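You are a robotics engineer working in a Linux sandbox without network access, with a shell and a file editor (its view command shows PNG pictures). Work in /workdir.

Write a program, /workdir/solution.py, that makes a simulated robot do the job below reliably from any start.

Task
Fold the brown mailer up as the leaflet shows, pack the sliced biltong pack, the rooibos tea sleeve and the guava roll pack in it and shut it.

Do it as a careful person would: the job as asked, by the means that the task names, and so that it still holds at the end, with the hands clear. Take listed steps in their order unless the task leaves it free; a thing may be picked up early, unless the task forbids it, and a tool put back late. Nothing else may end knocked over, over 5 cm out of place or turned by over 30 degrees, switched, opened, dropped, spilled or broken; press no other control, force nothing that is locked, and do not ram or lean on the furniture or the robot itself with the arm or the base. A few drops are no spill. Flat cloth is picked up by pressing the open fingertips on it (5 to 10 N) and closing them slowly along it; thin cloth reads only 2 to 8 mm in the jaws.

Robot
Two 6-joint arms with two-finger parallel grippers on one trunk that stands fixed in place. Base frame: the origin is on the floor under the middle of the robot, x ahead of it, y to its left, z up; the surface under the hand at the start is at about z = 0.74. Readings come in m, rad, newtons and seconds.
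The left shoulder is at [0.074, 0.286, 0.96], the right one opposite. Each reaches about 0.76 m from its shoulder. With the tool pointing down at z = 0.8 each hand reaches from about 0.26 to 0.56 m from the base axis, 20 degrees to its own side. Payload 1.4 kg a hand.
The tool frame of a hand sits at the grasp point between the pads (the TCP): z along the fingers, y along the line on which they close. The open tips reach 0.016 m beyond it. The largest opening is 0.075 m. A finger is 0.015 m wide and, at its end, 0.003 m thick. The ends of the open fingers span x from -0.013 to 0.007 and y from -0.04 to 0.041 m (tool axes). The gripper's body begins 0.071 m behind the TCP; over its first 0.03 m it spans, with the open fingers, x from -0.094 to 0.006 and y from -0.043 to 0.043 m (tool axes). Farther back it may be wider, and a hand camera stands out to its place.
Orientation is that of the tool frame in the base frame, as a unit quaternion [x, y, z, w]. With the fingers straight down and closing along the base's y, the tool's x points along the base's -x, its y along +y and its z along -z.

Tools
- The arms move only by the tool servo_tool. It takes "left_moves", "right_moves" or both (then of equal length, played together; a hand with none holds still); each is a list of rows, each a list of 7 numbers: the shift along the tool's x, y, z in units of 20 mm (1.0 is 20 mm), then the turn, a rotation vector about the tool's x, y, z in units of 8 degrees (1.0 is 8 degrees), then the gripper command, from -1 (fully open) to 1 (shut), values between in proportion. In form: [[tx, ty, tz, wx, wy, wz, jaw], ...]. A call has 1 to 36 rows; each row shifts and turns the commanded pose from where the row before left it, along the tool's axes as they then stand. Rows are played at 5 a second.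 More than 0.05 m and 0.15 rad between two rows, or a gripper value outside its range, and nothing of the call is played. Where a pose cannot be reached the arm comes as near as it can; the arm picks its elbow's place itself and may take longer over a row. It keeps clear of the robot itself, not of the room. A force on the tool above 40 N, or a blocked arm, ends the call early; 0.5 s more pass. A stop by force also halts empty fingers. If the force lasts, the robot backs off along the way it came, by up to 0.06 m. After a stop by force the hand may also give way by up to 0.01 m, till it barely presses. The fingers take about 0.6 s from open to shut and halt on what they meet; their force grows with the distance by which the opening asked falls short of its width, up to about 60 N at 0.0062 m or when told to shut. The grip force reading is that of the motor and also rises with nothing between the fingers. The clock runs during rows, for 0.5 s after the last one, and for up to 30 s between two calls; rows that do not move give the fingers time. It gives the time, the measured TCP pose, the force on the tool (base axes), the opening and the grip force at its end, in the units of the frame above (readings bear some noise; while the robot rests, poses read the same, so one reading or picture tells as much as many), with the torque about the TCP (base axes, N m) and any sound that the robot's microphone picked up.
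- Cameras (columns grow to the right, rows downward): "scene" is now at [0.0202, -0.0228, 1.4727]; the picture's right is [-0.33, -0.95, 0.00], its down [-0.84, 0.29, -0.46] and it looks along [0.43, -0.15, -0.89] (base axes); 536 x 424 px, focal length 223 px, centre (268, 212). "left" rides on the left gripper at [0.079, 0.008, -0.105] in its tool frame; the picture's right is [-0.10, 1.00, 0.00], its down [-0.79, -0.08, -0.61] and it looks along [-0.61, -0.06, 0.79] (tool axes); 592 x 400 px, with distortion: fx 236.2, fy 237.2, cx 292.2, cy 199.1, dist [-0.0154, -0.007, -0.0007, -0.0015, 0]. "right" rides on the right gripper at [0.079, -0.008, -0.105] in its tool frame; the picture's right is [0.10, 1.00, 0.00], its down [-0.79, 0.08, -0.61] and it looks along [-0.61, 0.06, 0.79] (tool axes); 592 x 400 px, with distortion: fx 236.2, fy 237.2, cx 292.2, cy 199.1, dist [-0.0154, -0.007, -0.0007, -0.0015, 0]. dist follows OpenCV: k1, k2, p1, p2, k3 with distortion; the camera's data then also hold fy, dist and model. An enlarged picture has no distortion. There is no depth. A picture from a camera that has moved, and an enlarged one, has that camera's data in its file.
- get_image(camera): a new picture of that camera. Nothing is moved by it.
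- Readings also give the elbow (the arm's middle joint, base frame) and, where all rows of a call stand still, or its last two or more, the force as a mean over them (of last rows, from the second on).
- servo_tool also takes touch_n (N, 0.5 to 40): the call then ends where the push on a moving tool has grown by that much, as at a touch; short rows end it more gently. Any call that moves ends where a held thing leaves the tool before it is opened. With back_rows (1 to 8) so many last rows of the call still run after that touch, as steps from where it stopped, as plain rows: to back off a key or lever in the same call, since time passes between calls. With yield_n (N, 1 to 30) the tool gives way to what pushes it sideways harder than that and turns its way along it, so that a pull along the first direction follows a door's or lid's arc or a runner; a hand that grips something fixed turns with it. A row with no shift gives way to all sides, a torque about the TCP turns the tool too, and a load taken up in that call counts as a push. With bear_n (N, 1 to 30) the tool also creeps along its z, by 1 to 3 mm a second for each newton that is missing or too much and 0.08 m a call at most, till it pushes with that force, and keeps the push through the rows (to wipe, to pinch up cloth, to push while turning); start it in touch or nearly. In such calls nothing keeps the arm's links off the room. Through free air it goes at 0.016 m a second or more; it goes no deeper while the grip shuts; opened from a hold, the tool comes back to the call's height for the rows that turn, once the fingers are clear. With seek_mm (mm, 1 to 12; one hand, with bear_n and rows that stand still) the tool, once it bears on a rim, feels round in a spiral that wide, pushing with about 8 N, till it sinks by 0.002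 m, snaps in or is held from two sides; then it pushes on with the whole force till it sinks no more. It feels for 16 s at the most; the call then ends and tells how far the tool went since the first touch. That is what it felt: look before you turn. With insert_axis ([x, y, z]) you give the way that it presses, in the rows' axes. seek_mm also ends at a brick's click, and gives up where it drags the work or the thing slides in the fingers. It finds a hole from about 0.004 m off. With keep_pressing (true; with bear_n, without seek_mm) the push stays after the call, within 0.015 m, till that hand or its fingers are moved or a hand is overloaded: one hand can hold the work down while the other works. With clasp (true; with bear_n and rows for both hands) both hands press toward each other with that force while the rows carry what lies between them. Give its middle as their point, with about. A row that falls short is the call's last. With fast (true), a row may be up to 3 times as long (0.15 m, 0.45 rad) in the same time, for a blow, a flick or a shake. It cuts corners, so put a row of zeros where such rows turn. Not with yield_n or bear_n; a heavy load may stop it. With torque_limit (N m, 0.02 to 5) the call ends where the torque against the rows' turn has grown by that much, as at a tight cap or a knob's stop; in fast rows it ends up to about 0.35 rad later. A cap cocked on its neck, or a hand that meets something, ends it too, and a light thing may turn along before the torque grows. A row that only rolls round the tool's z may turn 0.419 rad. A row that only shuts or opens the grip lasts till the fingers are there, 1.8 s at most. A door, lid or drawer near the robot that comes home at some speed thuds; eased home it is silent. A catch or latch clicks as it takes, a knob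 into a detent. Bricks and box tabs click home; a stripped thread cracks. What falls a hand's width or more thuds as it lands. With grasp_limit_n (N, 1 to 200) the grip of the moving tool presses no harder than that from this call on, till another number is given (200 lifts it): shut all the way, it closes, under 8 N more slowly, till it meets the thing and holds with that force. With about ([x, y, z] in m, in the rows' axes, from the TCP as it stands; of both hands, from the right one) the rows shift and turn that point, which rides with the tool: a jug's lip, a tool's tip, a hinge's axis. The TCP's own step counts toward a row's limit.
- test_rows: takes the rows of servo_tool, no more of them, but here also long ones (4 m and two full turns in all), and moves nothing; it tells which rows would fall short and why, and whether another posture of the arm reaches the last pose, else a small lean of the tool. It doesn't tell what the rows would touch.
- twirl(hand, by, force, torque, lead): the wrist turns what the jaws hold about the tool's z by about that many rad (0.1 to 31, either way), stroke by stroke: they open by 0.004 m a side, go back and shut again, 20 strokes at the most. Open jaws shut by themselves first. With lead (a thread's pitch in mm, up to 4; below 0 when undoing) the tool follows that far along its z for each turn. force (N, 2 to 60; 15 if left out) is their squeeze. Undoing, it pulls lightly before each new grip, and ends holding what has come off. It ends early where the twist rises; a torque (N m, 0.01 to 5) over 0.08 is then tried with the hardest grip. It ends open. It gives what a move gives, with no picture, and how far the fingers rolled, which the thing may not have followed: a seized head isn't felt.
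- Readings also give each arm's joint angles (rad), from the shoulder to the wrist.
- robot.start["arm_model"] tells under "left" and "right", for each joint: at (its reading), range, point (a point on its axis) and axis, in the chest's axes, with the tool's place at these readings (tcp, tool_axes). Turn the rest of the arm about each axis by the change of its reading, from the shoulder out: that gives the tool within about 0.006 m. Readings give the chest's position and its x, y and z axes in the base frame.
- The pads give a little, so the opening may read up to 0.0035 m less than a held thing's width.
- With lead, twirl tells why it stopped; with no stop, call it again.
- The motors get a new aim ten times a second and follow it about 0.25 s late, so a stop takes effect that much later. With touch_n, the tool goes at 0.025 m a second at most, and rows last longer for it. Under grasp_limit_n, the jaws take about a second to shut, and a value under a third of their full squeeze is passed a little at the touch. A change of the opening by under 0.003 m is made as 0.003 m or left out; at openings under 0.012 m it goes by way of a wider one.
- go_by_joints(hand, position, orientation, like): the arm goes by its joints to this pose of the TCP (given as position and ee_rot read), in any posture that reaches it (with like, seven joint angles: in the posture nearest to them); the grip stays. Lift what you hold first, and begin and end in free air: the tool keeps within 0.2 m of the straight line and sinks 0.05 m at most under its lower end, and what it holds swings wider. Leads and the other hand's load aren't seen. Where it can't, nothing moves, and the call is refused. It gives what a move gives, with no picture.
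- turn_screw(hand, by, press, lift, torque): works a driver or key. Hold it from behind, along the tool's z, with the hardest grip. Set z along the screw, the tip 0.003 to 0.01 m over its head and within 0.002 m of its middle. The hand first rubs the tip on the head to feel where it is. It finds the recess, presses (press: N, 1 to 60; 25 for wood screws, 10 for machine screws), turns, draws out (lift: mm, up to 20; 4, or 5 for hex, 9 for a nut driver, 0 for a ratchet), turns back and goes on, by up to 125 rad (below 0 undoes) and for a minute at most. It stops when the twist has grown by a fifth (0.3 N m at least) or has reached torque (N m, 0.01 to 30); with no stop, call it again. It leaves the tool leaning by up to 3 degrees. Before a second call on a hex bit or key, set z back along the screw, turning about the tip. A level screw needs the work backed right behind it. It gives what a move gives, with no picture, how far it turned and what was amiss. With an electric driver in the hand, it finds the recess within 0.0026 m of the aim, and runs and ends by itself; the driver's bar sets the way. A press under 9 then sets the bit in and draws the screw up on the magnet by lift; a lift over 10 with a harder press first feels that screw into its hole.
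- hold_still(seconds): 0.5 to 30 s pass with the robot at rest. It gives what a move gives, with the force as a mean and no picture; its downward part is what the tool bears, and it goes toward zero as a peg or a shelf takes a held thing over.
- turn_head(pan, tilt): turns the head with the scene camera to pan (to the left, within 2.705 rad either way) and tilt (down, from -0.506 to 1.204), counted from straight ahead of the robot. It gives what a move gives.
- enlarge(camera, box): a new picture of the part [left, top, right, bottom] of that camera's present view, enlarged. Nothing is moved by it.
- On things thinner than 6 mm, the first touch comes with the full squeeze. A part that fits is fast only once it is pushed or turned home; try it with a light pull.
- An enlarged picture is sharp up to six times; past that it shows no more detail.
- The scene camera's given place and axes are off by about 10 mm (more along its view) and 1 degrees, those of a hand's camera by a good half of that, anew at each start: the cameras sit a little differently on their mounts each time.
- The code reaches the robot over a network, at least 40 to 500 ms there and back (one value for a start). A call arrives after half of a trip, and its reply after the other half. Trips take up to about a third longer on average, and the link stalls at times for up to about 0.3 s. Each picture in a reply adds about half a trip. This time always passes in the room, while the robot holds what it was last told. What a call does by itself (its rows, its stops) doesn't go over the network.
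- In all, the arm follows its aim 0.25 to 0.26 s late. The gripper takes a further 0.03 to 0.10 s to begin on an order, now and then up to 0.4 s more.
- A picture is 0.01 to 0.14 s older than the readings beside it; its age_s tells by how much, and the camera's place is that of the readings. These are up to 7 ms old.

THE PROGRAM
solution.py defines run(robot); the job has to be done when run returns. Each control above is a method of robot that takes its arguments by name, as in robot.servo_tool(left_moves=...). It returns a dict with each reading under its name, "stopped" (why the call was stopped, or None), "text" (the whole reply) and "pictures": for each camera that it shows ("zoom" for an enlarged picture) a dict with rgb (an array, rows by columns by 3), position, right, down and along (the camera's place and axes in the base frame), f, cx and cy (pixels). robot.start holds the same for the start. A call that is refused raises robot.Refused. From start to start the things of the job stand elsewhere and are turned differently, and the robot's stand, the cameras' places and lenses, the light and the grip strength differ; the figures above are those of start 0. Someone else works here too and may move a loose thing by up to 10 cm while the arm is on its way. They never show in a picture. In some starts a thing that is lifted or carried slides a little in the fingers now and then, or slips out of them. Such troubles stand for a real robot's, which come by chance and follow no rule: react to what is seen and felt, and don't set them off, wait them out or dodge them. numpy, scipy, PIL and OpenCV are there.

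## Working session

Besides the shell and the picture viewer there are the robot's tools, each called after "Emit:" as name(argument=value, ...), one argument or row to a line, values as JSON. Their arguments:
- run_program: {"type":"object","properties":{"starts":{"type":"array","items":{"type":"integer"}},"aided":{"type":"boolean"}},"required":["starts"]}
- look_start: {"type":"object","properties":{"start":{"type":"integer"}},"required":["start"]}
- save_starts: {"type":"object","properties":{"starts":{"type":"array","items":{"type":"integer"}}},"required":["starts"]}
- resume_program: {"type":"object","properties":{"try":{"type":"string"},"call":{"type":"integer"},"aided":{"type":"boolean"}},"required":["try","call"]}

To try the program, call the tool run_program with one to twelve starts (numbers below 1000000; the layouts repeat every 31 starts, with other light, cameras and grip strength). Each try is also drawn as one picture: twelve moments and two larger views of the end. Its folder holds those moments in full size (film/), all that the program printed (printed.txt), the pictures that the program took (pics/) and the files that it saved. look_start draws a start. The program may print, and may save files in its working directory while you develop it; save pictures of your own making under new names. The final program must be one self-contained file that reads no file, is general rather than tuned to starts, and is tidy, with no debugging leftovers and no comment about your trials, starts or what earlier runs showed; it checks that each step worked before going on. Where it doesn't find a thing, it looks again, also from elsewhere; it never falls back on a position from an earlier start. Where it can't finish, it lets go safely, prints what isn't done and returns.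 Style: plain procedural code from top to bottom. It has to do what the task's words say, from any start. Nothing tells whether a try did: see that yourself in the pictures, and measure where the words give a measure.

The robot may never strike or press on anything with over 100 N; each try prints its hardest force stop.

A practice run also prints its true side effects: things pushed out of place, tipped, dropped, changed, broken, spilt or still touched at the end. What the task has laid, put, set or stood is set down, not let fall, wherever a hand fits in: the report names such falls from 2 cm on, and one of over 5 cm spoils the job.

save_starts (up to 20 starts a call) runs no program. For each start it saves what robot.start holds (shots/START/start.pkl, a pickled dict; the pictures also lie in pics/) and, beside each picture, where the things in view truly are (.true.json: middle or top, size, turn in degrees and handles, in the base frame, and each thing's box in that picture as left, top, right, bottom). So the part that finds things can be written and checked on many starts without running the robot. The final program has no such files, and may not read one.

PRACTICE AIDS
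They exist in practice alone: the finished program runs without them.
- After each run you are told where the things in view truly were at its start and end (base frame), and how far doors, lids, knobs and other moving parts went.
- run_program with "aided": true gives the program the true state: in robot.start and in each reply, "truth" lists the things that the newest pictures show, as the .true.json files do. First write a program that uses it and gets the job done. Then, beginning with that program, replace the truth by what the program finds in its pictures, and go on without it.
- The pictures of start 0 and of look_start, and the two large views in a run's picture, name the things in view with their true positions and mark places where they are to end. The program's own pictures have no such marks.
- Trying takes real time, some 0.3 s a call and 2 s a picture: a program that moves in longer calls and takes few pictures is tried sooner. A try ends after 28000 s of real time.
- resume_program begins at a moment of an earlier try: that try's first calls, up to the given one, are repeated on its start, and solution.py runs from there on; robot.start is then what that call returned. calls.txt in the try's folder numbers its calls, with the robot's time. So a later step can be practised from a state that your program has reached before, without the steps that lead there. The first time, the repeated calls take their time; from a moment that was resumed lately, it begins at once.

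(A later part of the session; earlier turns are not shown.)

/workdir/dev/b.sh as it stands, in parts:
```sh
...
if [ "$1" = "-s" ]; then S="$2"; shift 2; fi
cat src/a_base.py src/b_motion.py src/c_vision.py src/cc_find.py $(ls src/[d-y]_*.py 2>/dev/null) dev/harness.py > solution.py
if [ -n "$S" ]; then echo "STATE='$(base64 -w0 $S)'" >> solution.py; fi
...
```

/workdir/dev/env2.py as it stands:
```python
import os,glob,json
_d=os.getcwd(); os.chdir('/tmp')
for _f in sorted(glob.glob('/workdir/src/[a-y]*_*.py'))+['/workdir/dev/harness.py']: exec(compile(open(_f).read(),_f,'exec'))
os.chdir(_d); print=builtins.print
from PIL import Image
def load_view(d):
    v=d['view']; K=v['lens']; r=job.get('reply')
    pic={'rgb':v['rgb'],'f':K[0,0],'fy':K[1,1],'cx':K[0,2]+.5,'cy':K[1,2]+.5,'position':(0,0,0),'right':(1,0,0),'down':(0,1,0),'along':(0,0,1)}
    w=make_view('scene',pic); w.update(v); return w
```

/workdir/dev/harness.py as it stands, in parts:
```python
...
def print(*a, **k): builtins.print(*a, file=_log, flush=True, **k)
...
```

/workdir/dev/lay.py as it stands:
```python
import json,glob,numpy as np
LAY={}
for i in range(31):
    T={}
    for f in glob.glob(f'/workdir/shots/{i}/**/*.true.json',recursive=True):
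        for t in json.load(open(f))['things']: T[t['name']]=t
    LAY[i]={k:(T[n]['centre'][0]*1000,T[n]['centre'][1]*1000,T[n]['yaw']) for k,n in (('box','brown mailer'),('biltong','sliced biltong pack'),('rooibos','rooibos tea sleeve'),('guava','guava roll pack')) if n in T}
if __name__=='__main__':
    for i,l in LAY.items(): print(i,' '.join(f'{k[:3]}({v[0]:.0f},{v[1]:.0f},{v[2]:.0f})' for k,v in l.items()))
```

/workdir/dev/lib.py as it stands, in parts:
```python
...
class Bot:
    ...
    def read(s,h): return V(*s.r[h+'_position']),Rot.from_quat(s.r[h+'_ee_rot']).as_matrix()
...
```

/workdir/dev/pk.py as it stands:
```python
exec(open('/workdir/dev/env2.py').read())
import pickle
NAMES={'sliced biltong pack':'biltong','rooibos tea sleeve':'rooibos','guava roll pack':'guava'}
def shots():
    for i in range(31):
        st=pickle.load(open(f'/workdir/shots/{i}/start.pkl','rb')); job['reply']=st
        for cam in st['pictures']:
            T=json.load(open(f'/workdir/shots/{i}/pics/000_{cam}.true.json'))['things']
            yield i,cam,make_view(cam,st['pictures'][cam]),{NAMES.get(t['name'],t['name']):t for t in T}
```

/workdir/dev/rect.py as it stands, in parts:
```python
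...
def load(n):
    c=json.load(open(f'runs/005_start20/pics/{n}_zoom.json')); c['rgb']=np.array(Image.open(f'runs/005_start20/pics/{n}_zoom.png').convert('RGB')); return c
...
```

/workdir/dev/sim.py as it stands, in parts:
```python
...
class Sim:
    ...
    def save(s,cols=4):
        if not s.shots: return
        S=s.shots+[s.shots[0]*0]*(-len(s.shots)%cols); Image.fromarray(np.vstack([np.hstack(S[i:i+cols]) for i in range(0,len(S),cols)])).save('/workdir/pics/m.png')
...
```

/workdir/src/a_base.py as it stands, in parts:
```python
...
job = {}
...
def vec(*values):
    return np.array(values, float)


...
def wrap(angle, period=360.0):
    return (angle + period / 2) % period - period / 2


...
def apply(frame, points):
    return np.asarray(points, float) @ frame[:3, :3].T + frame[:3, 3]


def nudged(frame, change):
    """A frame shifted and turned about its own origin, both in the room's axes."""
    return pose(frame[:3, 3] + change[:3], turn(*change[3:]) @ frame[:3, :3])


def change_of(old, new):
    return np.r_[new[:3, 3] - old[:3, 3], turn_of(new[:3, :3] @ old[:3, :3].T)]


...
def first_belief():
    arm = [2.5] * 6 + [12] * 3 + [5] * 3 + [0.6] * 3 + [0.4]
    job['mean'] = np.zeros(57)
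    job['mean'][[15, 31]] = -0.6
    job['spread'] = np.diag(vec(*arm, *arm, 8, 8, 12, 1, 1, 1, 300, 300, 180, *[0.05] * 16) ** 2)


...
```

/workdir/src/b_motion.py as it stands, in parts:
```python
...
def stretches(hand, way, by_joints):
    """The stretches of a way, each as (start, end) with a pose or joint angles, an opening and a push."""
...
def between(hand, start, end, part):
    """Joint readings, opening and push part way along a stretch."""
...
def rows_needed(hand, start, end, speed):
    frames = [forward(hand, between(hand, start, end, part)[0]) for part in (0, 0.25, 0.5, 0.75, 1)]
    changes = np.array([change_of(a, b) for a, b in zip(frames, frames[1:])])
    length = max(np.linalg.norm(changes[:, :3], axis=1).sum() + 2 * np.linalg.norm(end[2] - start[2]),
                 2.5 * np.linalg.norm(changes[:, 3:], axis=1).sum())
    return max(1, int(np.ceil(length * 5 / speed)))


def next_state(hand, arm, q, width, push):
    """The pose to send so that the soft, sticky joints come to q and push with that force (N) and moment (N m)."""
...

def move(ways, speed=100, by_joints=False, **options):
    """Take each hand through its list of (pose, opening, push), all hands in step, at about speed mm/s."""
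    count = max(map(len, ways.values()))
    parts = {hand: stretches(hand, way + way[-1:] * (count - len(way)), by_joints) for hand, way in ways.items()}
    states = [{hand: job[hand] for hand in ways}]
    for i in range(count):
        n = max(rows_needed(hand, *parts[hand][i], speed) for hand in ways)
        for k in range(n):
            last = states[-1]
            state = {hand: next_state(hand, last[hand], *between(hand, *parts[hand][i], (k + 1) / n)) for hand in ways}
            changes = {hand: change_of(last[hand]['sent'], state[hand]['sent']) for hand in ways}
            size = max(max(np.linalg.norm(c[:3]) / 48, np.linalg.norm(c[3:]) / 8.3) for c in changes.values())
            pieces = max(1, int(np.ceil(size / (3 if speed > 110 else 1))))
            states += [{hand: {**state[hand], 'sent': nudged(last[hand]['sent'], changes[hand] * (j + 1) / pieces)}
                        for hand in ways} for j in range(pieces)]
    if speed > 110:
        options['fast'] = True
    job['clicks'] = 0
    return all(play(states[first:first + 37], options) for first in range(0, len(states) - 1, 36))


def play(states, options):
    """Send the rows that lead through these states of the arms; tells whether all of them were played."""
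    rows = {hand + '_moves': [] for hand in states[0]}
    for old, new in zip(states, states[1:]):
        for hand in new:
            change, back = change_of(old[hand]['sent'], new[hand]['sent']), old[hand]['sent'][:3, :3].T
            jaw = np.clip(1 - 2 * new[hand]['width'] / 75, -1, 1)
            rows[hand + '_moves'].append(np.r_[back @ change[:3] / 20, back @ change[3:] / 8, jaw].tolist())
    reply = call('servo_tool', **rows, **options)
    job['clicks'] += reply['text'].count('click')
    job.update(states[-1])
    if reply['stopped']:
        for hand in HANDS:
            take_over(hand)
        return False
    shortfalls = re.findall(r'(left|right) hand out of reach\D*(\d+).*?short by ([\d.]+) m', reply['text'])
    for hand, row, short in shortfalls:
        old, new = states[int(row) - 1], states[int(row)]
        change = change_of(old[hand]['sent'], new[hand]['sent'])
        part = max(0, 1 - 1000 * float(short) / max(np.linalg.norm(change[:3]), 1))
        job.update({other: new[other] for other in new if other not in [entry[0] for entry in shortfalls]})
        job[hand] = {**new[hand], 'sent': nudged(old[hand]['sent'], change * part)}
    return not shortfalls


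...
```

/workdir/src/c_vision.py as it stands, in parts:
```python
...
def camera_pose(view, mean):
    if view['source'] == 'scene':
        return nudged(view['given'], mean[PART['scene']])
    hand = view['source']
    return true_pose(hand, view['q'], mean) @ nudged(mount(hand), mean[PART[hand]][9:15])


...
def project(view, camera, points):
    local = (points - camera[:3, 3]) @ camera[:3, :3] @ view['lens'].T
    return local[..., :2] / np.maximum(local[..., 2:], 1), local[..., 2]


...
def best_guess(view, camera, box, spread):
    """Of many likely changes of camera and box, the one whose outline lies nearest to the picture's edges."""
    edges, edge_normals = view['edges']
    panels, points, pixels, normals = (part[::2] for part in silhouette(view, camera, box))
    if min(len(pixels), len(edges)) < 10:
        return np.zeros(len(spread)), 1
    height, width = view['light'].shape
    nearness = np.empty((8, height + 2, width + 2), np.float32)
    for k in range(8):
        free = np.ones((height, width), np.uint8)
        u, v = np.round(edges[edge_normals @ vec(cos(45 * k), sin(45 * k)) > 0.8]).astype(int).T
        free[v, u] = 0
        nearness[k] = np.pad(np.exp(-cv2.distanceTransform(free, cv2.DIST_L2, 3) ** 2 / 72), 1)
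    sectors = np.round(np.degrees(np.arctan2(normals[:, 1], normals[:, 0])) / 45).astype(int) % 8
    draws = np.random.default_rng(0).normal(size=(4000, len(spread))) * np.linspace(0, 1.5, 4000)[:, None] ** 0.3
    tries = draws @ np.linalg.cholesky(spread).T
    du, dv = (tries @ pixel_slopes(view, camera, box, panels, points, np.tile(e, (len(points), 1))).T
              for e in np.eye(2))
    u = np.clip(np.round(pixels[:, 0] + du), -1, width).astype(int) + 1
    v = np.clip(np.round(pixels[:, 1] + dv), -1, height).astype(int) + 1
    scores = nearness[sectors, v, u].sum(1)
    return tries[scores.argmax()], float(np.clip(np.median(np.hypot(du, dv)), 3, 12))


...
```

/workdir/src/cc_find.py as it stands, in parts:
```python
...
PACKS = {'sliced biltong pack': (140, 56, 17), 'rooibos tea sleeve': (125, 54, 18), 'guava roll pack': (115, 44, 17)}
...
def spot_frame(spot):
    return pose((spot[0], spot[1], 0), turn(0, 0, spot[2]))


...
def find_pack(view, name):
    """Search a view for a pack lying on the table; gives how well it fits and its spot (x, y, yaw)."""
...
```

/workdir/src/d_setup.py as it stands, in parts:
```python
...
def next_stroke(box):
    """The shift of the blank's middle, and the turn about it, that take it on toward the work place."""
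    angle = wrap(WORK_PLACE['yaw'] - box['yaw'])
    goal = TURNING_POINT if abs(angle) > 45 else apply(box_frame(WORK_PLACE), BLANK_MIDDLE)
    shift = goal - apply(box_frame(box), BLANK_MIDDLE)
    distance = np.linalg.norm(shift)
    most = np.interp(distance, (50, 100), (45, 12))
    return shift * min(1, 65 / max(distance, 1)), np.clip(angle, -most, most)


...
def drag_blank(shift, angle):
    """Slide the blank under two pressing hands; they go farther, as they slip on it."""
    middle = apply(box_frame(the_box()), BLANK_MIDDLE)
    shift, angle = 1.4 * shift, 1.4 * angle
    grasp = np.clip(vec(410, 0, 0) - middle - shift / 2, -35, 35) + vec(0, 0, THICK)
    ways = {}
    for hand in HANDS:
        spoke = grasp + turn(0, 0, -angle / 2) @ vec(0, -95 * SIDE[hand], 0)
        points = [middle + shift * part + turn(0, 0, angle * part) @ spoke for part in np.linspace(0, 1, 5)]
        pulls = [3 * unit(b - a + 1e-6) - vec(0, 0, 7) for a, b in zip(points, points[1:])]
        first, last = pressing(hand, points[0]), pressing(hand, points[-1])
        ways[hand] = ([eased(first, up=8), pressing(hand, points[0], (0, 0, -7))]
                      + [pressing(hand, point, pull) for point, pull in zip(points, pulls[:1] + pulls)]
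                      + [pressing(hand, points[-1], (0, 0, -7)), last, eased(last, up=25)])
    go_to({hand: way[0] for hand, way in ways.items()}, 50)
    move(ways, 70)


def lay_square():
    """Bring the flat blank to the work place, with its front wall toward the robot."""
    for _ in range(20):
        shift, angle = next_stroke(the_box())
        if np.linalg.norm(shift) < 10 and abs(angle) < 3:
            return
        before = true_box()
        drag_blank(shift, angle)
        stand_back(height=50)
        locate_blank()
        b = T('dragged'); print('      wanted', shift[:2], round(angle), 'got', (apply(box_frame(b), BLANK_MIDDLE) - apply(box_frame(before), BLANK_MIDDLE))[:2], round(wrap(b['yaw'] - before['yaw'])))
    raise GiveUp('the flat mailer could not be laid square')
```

```bash
cd /workdir; python - <<'E'
p='src/d_setup.py'; s=open(p).read()
s=s.replace("    shift, angle = 1.4 * shift, 1.4 * angle\n","    shift, angle = 1.1 * shift + 7 * shift / max(np.linalg.norm(shift), 7), 1.4 * angle + np.clip(3 * angle, -9, 9)\n")
s=s.replace("if np.linalg.norm(shift) < 10 and abs(angle) < 3:","if np.linalg.norm(shift) < 10 and abs(angle) < 3 + stroke / 6:").replace("for _ in range(20):","for stroke in range(20):")
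s=s.replace("min(1, 65 / max(distance, 1))","min(1, 80 / max(distance, 1))")
open(p,'w').write(s)
p='src/b_motion.py'; s=open(p).read()
a=s.index("def move("); b=s.index("def play(")
s=s[:a]+'''def move(ways, speed=100, by_joints=False, again=True, **options):
    """Take each hand through its list of (pose, opening, push), all hands in step, at about speed mm/s.

    Tells whether they got through; after a stop by force the rest is tried once more, slowly.
    """
    count = max(map(len, ways.values()))
    ways = {hand: way + way[-1:] * (count - len(way)) for hand, way in ways.items()}
    parts = {hand: stretches(hand, way, by_joints) for hand, way in ways.items()}
    states, heading_for = [{hand: job[hand] for hand in ways}], [0]
    for i in range(count):
        n = max(rows_needed(hand, *parts[hand][i], speed) for hand in ways)
        for k in range(n):
            last = states[-1]
            state = {hand: next_state(hand, last[hand], *between(hand, *parts[hand][i], (k + 1) / n)) for hand in ways}
            changes = {hand: change_of(last[hand]['sent'], state[hand]['sent']) for hand in ways}
            size = max(max(np.linalg.norm(c[:3]) / 48, np.linalg.norm(c[3:]) / 8.3) for c in changes.values())
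            pieces = max(1, int(np.ceil(size / (3 if speed > 110 else 1))))
            states += [{hand: {**state[hand], 'sent': nudged(last[hand]['sent'], changes[hand] * (j + 1) / pieces)}
                        for hand in ways} for j in range(pieces)]
            heading_for += [i] * pieces
    job['clicks'] = 0
    for first in range(0, len(states) - 1, 36):
        if not play(states[first:first + 37], {**options, 'fast': True} if speed > 110 else options):
            row = re.search(r'in row (\\d+)', job['reply']['stopped'] or '')
            if not (row and again):
                return False
            rest = heading_for[min(first + int(row.group(1)), len(states) - 1)]
            return move({hand: way[rest:] for hand, way in ways.items()}, min(speed / 2, 60), by_joints, False, **options)
    return True


'''+s[b:]
s=s.replace("""    return max(1, int(np.ceil(length * 5 / speed)))""","""    touching = end[2].any() and not start[2].any()
    return max(1, int(np.ceil(length * 5 / (min(speed, 40) if touching else speed))))""")
open(p,'w').write(s)
p='src/c_vision.py'; s=open(p).read()
s=s.replace("np.exp(-cv2.distanceTransform(free, cv2.DIST_L2, 3) ** 2 / 72)","np.exp(-np.minimum(cv2.distanceTransform(free, cv2.DIST_L2, 3), 50) ** 2 / 72)")
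open(p,'w').write(s)
E
cat > dev/pk2.py <<'E'
exec(open('/workdir/dev/pk.py').read())
exec(open('/workdir/dev/lay.py').read().split("if __name__")[0])
import sys
first_belief(); ims=[]
for d in sorted(glob.glob(f'/workdir/runs/{sys.argv[1]}_*')):
    i=int(d.split('start')[1])%31; print('start',i)
    for f in sorted(glob.glob(d+'/pk*.pkl')):
        D=pickle.load(open(f,'rb')); job['mean']=D['mean']; v=load_view(D); o=f'  {v["source"][0]}'; im=v['rgb'].copy()
        for n,k in NAMES.items():
            sc,sp=find_pack(v,n); t=LAY[i][k]
            if sp is not None:
                e=vec(sp[0]-t[0],sp[1]-t[1],wrap(sp[2]-t[2],180)); o+=f' | {k[:3]} {sc:.2f} {e.round().astype(int)}'
                L,W,H=PACKS[n]; px=project(v,camera_pose(v,job['mean']),apply(spot_frame(sp),[(a*L/2,b*W/2,H) for a,b in ((1,1),(1,-1),(-1,-1),(-1,1))]))[0]
                cv2.polylines(im,[px.round().astype(np.int32)],True,(0,255,0),1)
        print(o,end=''); ims.append(cv2.resize(im,(335,240),interpolation=cv2.INTER_AREA))
    print()
ims=ims[:16]
Image.fromarray(np.vstack([np.hstack(ims[4*j:4*j+4]) for j in range(4)])).save('/workdir/pics/m.png')
E
python dev/pk2.py 065 | sed 's/\[ */[/g; s/  */ /g'
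```

```text
start 12
 s | bil 0.47 [-11 -11 0] | roo 0.00 [-45 941 -62] l | bil 0.77 [-6 -9 0] | roo 0.00 [-259 941 -63] | gua 0.00 [410 1181 62] s | bil 0.42 [332 -843 25] | roo 0.60 [-5 -6 0] | gua 0.49 [-2 -6 -1] r | bil 0.51 [397 -963 57] | gua 0.92 [-2 -3 0] s | bil 0.48 [-11 -11 -1] | roo 0.02 [-213 940 -62] l | bil 0.51 [-4 -8 -1] | roo 0.00 [-207 942 -62] | gua 0.00 [446 1176 63] s | bil 0.17 [310 -921 -65] | roo 0.28 [-4 -5 0] | gua 0.53 [-2 -6 -1] r | bil 0.42 [363 -953 -65] | roo 0.94 [-6 -3 0] | gua 0.51 [-2 -5 0]
start 16
 s | bil 0.52 [-7 -6 0] | roo 0.00 [207 1041 -69] l | bil 0.50 [-9 -4 0] | roo 0.00 [-64 1046 -67] | gua 0.08 [640 1020 -46] s | bil 0.51 [363 -857 36] | roo 0.67 [-3 1 0] | gua 0.39 [-2 2 0] r | bil 0.54 [432 -970 -50] | roo 0.71 [-11 -3 -2] | gua 0.61 [-7 -3 1] s | bil 0.52 [-8 -6 1] | roo 0.05 [180 1005 22] l | bil 0.32 [-7 -5 4] | roo 0.00 [179 1010 22] | gua 0.07 [648 1019 -45] s | bil 0.37 [352 -858 27] | roo 0.67 [-3 1 0] | gua 0.33 [-1 2 0] r | bil 0.49 [433 -970 -33] | roo 0.96 [-5 0 0]
start 25
 s | bil 0.56 [0 -4 0] | roo 0.00 [-55 944 -35] | gua 0.00 [284 1279 -43] l | bil 0.57 [145 239 -58] | roo 0.21 [216 1005 56] | gua 0.10 [533 1151 47] s | bil 0.01 [197 -726 -77] | roo 0.57 [-3 0 -1] | gua 0.80 [-3 2 0] r | bil 0.49 [270 -680 73] | gua 0.95 [0 0 1] s | bil 0.55 [0 -4 0] | roo 0.05 [-216 944 -35] | gua 0.02 [307 1279 -43] l | bil 0.75 [-11 -1 -1] | roo 0.00 [-127 944 -35] | gua 0.23 [549 1120 44] s | gua 0.54 [-3 2 0] r | bil 0.39 [237 -738 77] | roo 0.89 [-4 0 0]
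start 27
 s | bil 0.56 [-6 3 1] | roo 0.00 [-96 1083 -48] l | bil 0.55 [210 -745 80] | roo 0.00 [-248 645 41] | gua 0.11 [618 872 -24] s | roo 0.55 [-8 6 0] | gua 0.93 [-6 7 0] r | bil 0.50 [301 -928 61] | roo 0.52 [-11 7 0] | gua 0.80 [-13 2 1] s | bil 0.50 [-6 3 0] | roo 0.00 [-88 1047 42] l | bil 0.60 [-8 1 2] | roo 0.00 [-36 1046 42] | gua 0.00 [398 1011 68] s | bil 0.25 [170 -746 57] | roo 0.46 [-8 6 -1] | gua 0.93 [-6 7 0] r | bil 0.59 [353 -1114 -68] | roo 0.84 [-9 7 0] | gua 0.99 [-8 6 0]
start 4
 s | bil 0.49 [-9 6 0] | roo 0.00 [35 1070 6] l | bil 0.40 [142 -820 -82] | roo 0.00 [-131 1064 6] s | bil 0.49 [93 -1009 -31] | roo 0.75 [-7 8 0] | gua 0.71 [-6 10 0] r | bil 0.51 [219 -884 -34] | roo 0.46 [-5 11 0] | gua 0.72 [-5 11 1] s | bil 0.44 [-9 6 0] l | bil 0.56 [-13 5 1] | roo 0.00 [19 1067 5] s | bil 0.42 [96 -1011 -33] | roo 0.57 [-7 8 0] | gua 0.22 [-8 9 0] r | bil 0.45 [190 -852 -42] | roo 0.94 [-5 10 1] | gua 0.76 [-4 9 2]
start 7
 s | bil 0.64 [-7 -1 0] | roo 0.00 [16 952 13] l | bil 0.61 [-14 5 2] | roo 0.00 [-133 954 13] | gua 0.07 [542 1066 -17] s | bil 0.34 [98 -960 -8] | roo 0.76 [1 2 0] | gua 0.60 [3 3 0] r | bil 0.45 [37 -961 -9] | roo 0.50 [-8 -2 0] | gua 0.72 [-2 0 1] s | bil 0.63 [-8 -1 0] | roo 0.00 [16 952 14] l | bil 0.61 [181 -500 -58] | roo 0.00 [77 991 -77] | gua 0.11 [556 1071 -18] s | bil 0.33 [98 -960 -8] | roo 0.74 [1 2 0] | gua 0.62 [3 3 0] r | bil 0.47 [201 -1014 -46] | gua 0.77 [0 2 0]
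```

View /workdir/pics/m.png

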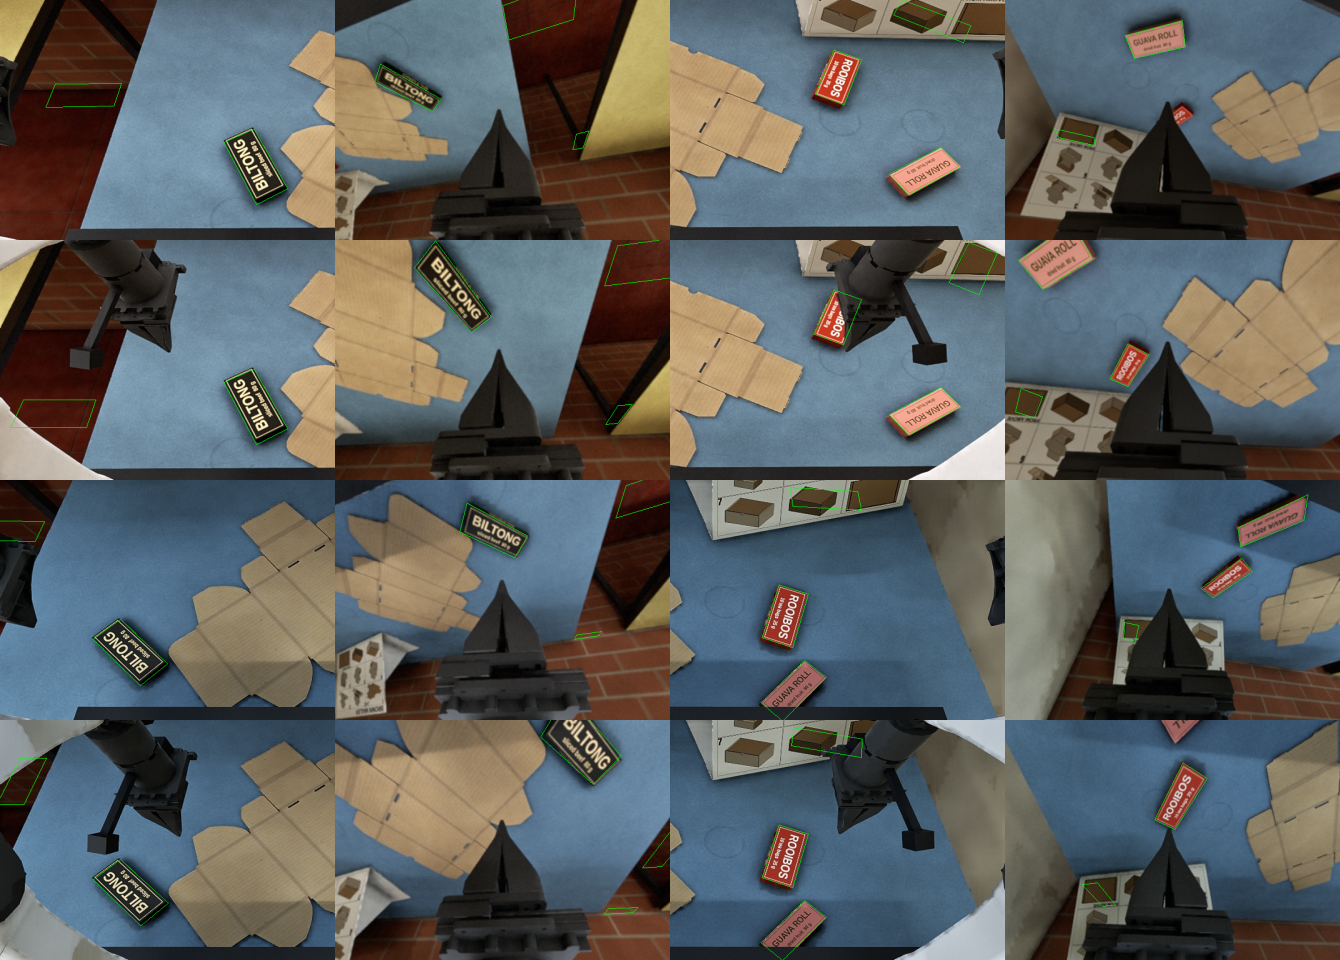

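```bash
cd /workdir; wc -l src/*.py dev/*.py; cat src/a_base.py
```

```text
   238 src/a_base.py
   144 src/b_motion.py
   265 src/c_vision.py
    76 src/cc_find.py
   121 src/d_setup.py
   322 src/e_fold.py
   124 src/g_lid.py
     5 dev/L.py
    17 dev/cal1.py
    30 dev/cal2.py
    19 dev/cal3.py
    20 dev/col.py
    10 dev/coll.py
    52 dev/dry.py
    21 dev/e1.py
    20 dev/e10.py
    24 dev/e11.py
    18 dev/e12.py
    22 dev/e2.py
    19 dev/e3.py
    25 dev/e4.py
    37 dev/e5.py
    19 dev/e6.py
    31 dev/e7.py
    21 dev/e8.py
    19 dev/e9.py
   203 dev/e_fold_bars.py
   273 dev/e_fold_v2.py
    21 dev/env.py
     9 dev/env2.py
    45 dev/f1.py
    43 dev/f2.py
     6 dev/g1.py
     4 dev/g2.py
    27 dev/g3.py
    33 dev/g4.py
    31 dev/g5.py
    24 dev/h1.py
    14 dev/h2.py
     4 dev/h3.py
     6 dev/h4.py
    12 dev/h5.py
     7 dev/h6.py
    10 dev/h7.py
    91 dev/harness.py
    16 dev/kin0.py
     9 dev/lay.py
   105 dev/lib.py
    19 dev/mont.py
     9 dev/pk.py
    18 dev/pk2.py
    20 dev/rect.py
   183 dev/sim.py
     8 dev/t1.py
    16 dev/top.py
   144 dev/vis.py
  3129 total
"""Fold the brown mailer, pack three things into it and shut it.

Lengths are in mm and angles in degrees.  The room's frame is the robot's base
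frame with z = 0 on the table.  The box's frame lies under the middle of its
floor: X to its right, Y toward its lid, Z up.
"""
import re

import cv2
import numpy as np
from scipy.ndimage import map_coordinates
from scipy.spatial import cKDTree
from scipy.spatial.transform import Rotation

HANDS = ('left', 'right')
SIDE = {'left': -1, 'right': 1}
OTHER = {'left': 'right', 'right': 'left'}
TABLE_HEIGHT = 740.0
job = {}


class GiveUp(Exception):
    """A step could not be done."""


# ---------------------------------------------------------------- geometry

def vec(*values):
    return np.array(values, float)


def unit(v):
    return np.asarray(v, float) / np.linalg.norm(v)


def sin(angle):
    return np.sin(np.radians(angle))


def cos(angle):
    return np.cos(np.radians(angle))


def wrap(angle, period=360.0):
    return (angle + period / 2) % period - period / 2


def turn(x, y, z):
    """Rotation matrix of a rotation vector."""
    return cv2.Rodrigues(np.radians(vec(x, y, z)))[0]


def turn_of(matrix):
    """Rotation vector of a rotation matrix."""
    return Rotation.from_matrix(matrix).as_rotvec(degrees=True)


def pose(point=(0, 0, 0), axes=np.eye(3)):
    result = np.eye(4)
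    result[:3, :3], result[:3, 3] = axes, point
    return result


def apply(frame, points):
    return np.asarray(points, float) @ frame[:3, :3].T + frame[:3, 3]


def nudged(frame, change):
    """A frame shifted and turned about its own origin, both in the room's axes."""
    return pose(frame[:3, 3] + change[:3], turn(*change[3:]) @ frame[:3, :3])


def change_of(old, new):
    return np.r_[new[:3, 3] - old[:3, 3], turn_of(new[:3, :3] @ old[:3, :3].T)]


def room_point(point):
    """A point of the base frame, in metres, as a point of the room's frame."""
    return vec(*point) * 1000 - vec(0, 0, TABLE_HEIGHT)


# ---------------------------------------------------------------- the arms

FLIP = np.diag([-1.0, 1.0, -1.0])
WRIST_TO_TCP = vec(44, 0, 166.3)
UPPER_ARM, FOREARM, FOREARM_BEND, WRIST = 264.0, 252.24, 13.761, 74.0
JOINT_LOW = vec(-147, -87, 32, -87.9, -87.9, -117.9)
JOINT_HIGH = vec(147, 117, 175, 87.9, 87.9, 117.9)


def shoulder(hand):
    return vec(60, -300 * SIDE[hand], 220)


def forward(hand, q):
    """Pose of the TCP at these joint angles."""
    forearm = q[1] + q[2] - 90
    wrist = forearm + q[3]
    out = 20 + UPPER_ARM * sin(q[1]) + FOREARM * cos(forearm - FOREARM_BEND) + WRIST * cos(wrist)
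    up = UPPER_ARM * cos(q[1]) - FOREARM * sin(forearm - FOREARM_BEND) - WRIST * sin(wrist)
    swing = turn(0, 0, q[0])
    axes = swing @ turn(0, wrist - 90, 0) @ turn(q[4], 0, 0) @ turn(0, 0, q[5]) @ FLIP
    return pose(shoulder(hand) + swing @ vec(out, 0, up) + axes @ WRIST_TO_TCP, axes)


def inverse(hand, frame):
    """Joint angles for a pose of the TCP, and the room left to the nearest limit."""
    centre = apply(frame, -WRIST_TO_TCP) - shoulder(hand)
    swing = np.degrees(np.arctan2(centre[1], centre[0]))
    m = turn(0, 0, -swing) @ frame[:3, :3] @ FLIP
    wrist = np.degrees(np.arctan2(m[0, 2], m[2, 2])) + 90
    out = np.hypot(*centre[:2]) - 20 - WRIST * cos(wrist)
    up = centre[2] + WRIST * sin(wrist)
    slack = UPPER_ARM + FOREARM - 4 - np.hypot(out, up)
    span = np.clip(np.hypot(out, up), 30, UPPER_ARM + FOREARM - 4)
    upper = np.degrees(np.arctan2(out, up) - np.arccos(
        (span ** 2 + UPPER_ARM ** 2 - FOREARM ** 2) / (2 * span * UPPER_ARM)))
    bend = np.degrees(np.arccos((span ** 2 - UPPER_ARM ** 2 - FOREARM ** 2) / (2 * UPPER_ARM * FOREARM)))
    forearm = upper + bend - 90 + FOREARM_BEND
    q = vec(swing, upper, forearm - upper + 90, wrap(wrist - forearm),
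            np.degrees(np.arcsin(np.clip(-m[1, 2], -1, 1))), np.degrees(np.arctan2(m[1, 0], m[1, 1])))
    return q, min((q - JOINT_LOW).min(), (JOINT_HIGH - q).min(), slack / 2)


def jacobian(hand, q):
    """Shift (mm) and turn (degrees) of the TCP for one degree of each joint."""
    here = forward(hand, q)
    return np.array([change_of(here, forward(hand, q + 0.01 * e)) * 100 for e in np.eye(6)]).T


# ---------------------------------------------------------------- the blank

THICK = 2.8


def mirrored(half):
    return half + [(-x, y) for x, y in half[::-1]]


def blank_panels():
    """Each panel's parent, a point of its crease, the crease's axis and its outline on the flat blank."""
    panels = {
        'floor': (None, None, None, mirrored([(103.2, -61.5), (103.2, 61.5)])),
        'front': ('floor', (0, -61.5), (-1, 0), mirrored(
            [(0, -122.5), (5, -123.5), (9.5, -128), (11, -133), (100.4, -133), (100.4, -61.5)])),
        'back': ('floor', (0, 61.5), (1, 0), mirrored([(100.4, 61.5), (100.4, 134.4)])),
        'lid': ('back', (0, 134.4), (1, 0), mirrored([(92, 134.4), (92, 253.7)])),
        'flap': ('lid', (0, 253.7), (1, 0), mirrored(
            [(87, 253.7), (87, 300), (85.5, 308), (81, 314.5), (74.5, 319), (67, 320.4)]))}
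    ear = [(100, 65), (154, 65), (157, 68), (157, 116.5), (132.5, 129.5), (100, 132)]
    for hand, s in SIDE.items():
        for name, parent, crease, outline in (
                ('outer', 'floor', 103.2, [(103.2, -62.7), (176.3, -62.7), (176.3, 62.7), (103.2, 62.7)]),
                ('top', hand + ' outer', 176.3, [(176.3, -58.5), (183.2, -58.5), (183.2, 58.5), (176.3, 58.5)]),
                ('inner', hand + ' top', 183.2, [(183.2, -58.5), (253.6, -55.5), (253.6, 55.5), (183.2, 58.5)]),
                ('front ear', 'front', 100, [(x, -y) for x, y in ear]),
                ('back ear', 'back', 100, ear),
                ('wing', 'lid', 92, [(92, 137.5), (103, 139.5), (117, 145.5), (131, 155.5), (144, 169.5),
                                     (155.6, 187.5), (155.6, 224), (92, 246)])):
            panels[f'{hand} {name}'] = (parent, (s * crease, 0), (0, -s), [(s * x, y) for x, y in outline])
    return panels


PANELS = blank_panels()
CREASES = list(PANELS)[1:]
BOX_KEYS = ['x', 'y', 'yaw'] + CREASES
SLOTS = [[(s * 94.3, t * 19.5), (s * 99, t * 19.5), (s * 99, t * 45), (s * 94.3, t * 45)]
         for s in (-1, 1) for t in (-1, 1)]


def box_frame(box):
    return pose((box['x'], box['y'], 0), turn(0, 0, box['yaw']))


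def panel_frames(box):
    """For each panel, the frame that carries points of the flat blank's middle plane into the room."""
    frames = {'floor': box_frame(box) @ pose((0, 0, THICK / 2))}
    for name in CREASES:
        parent, point, axis, _ = PANELS[name]
        point, axes = vec(*point, 0), turn(*vec(*axis, 0) * box[name])
        frames[name] = frames[parent] @ pose(point - axes @ point, axes)
    return frames


# ---------------------------------------------------------------- what is believed
# One Kalman filter holds the arms' and cameras' errors, the box's place and its creases' angles.
# An arm has six joint offsets, a shift, its camera's shift and turn, and a gain for sag.

PART = {'left': slice(0, 16), 'right': slice(16, 32), 'scene': slice(32, 38), 'box': slice(38, 57)}
MIDDLE_POSTURE = vec(0, 35, 105, 30, 0, 0)


def first_belief():
    arm = [2.5] * 6 + [12] * 3 + [5] * 3 + [0.6] * 3 + [0.4]
    job['mean'] = np.zeros(57)
    job['mean'][[15, 31]] = -0.6
    job['spread'] = np.diag(vec(*arm, *arm, 8, 8, 12, 1, 1, 1, 300, 300, 180, *[0.05] * 16) ** 2)


def the_box():
    return dict(zip(BOX_KEYS, job['mean'][PART['box']]))


def expect(changes, doubt):
    """Set what is believed of the box after it was handled, and how doubtful that is."""
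    for key, value in changes.items():
        i = PART['box'].start + BOX_KEYS.index(key)
        job['mean'][i] = value
        job['spread'][i, :] = job['spread'][:, i] = 0
        job['spread'][i, i] = doubt ** 2


def may_have_slid(shift, angle):
    i = PART['box'].start
    job['spread'][i:i + 3, i:i + 3] += np.diag(vec(shift, shift, angle) ** 2)


def arm_errors(hand, mean=None):
    """An arm's joint offsets, joint gains and shift."""
    errors = (job['mean'] if mean is None else mean)[PART[hand]]
    middle = MIDDLE_POSTURE + vec(40 * SIDE[hand], 0, 0, 0, 0, 0)
    gains = vec(1, 1, 1, 1, 1, 0) * np.radians(errors[15])
    shift = errors[6:9] + (forward(hand, middle) - forward(hand, middle + errors[:6]))[:3, 3]
    return errors[:6] - gains * middle, 1 + gains, shift


def true_pose(hand, q, mean=None):
    """Where the TCP truly is when the joints read q."""
    offsets, gains, shift = arm_errors(hand, mean)
    return pose(shift) @ forward(hand, q * gains + offsets)


def joints_for(hand, frame):
    """The joint readings at which the TCP truly has this pose, and the room left to the nearest limit."""
    offsets, gains, shift = arm_errors(hand)
    q, room = inverse(hand, pose(-shift) @ frame)
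    q = (q - offsets) / gains
    return q, min(room, (q - JOINT_LOW).min(), (JOINT_HIGH - q).min())
```

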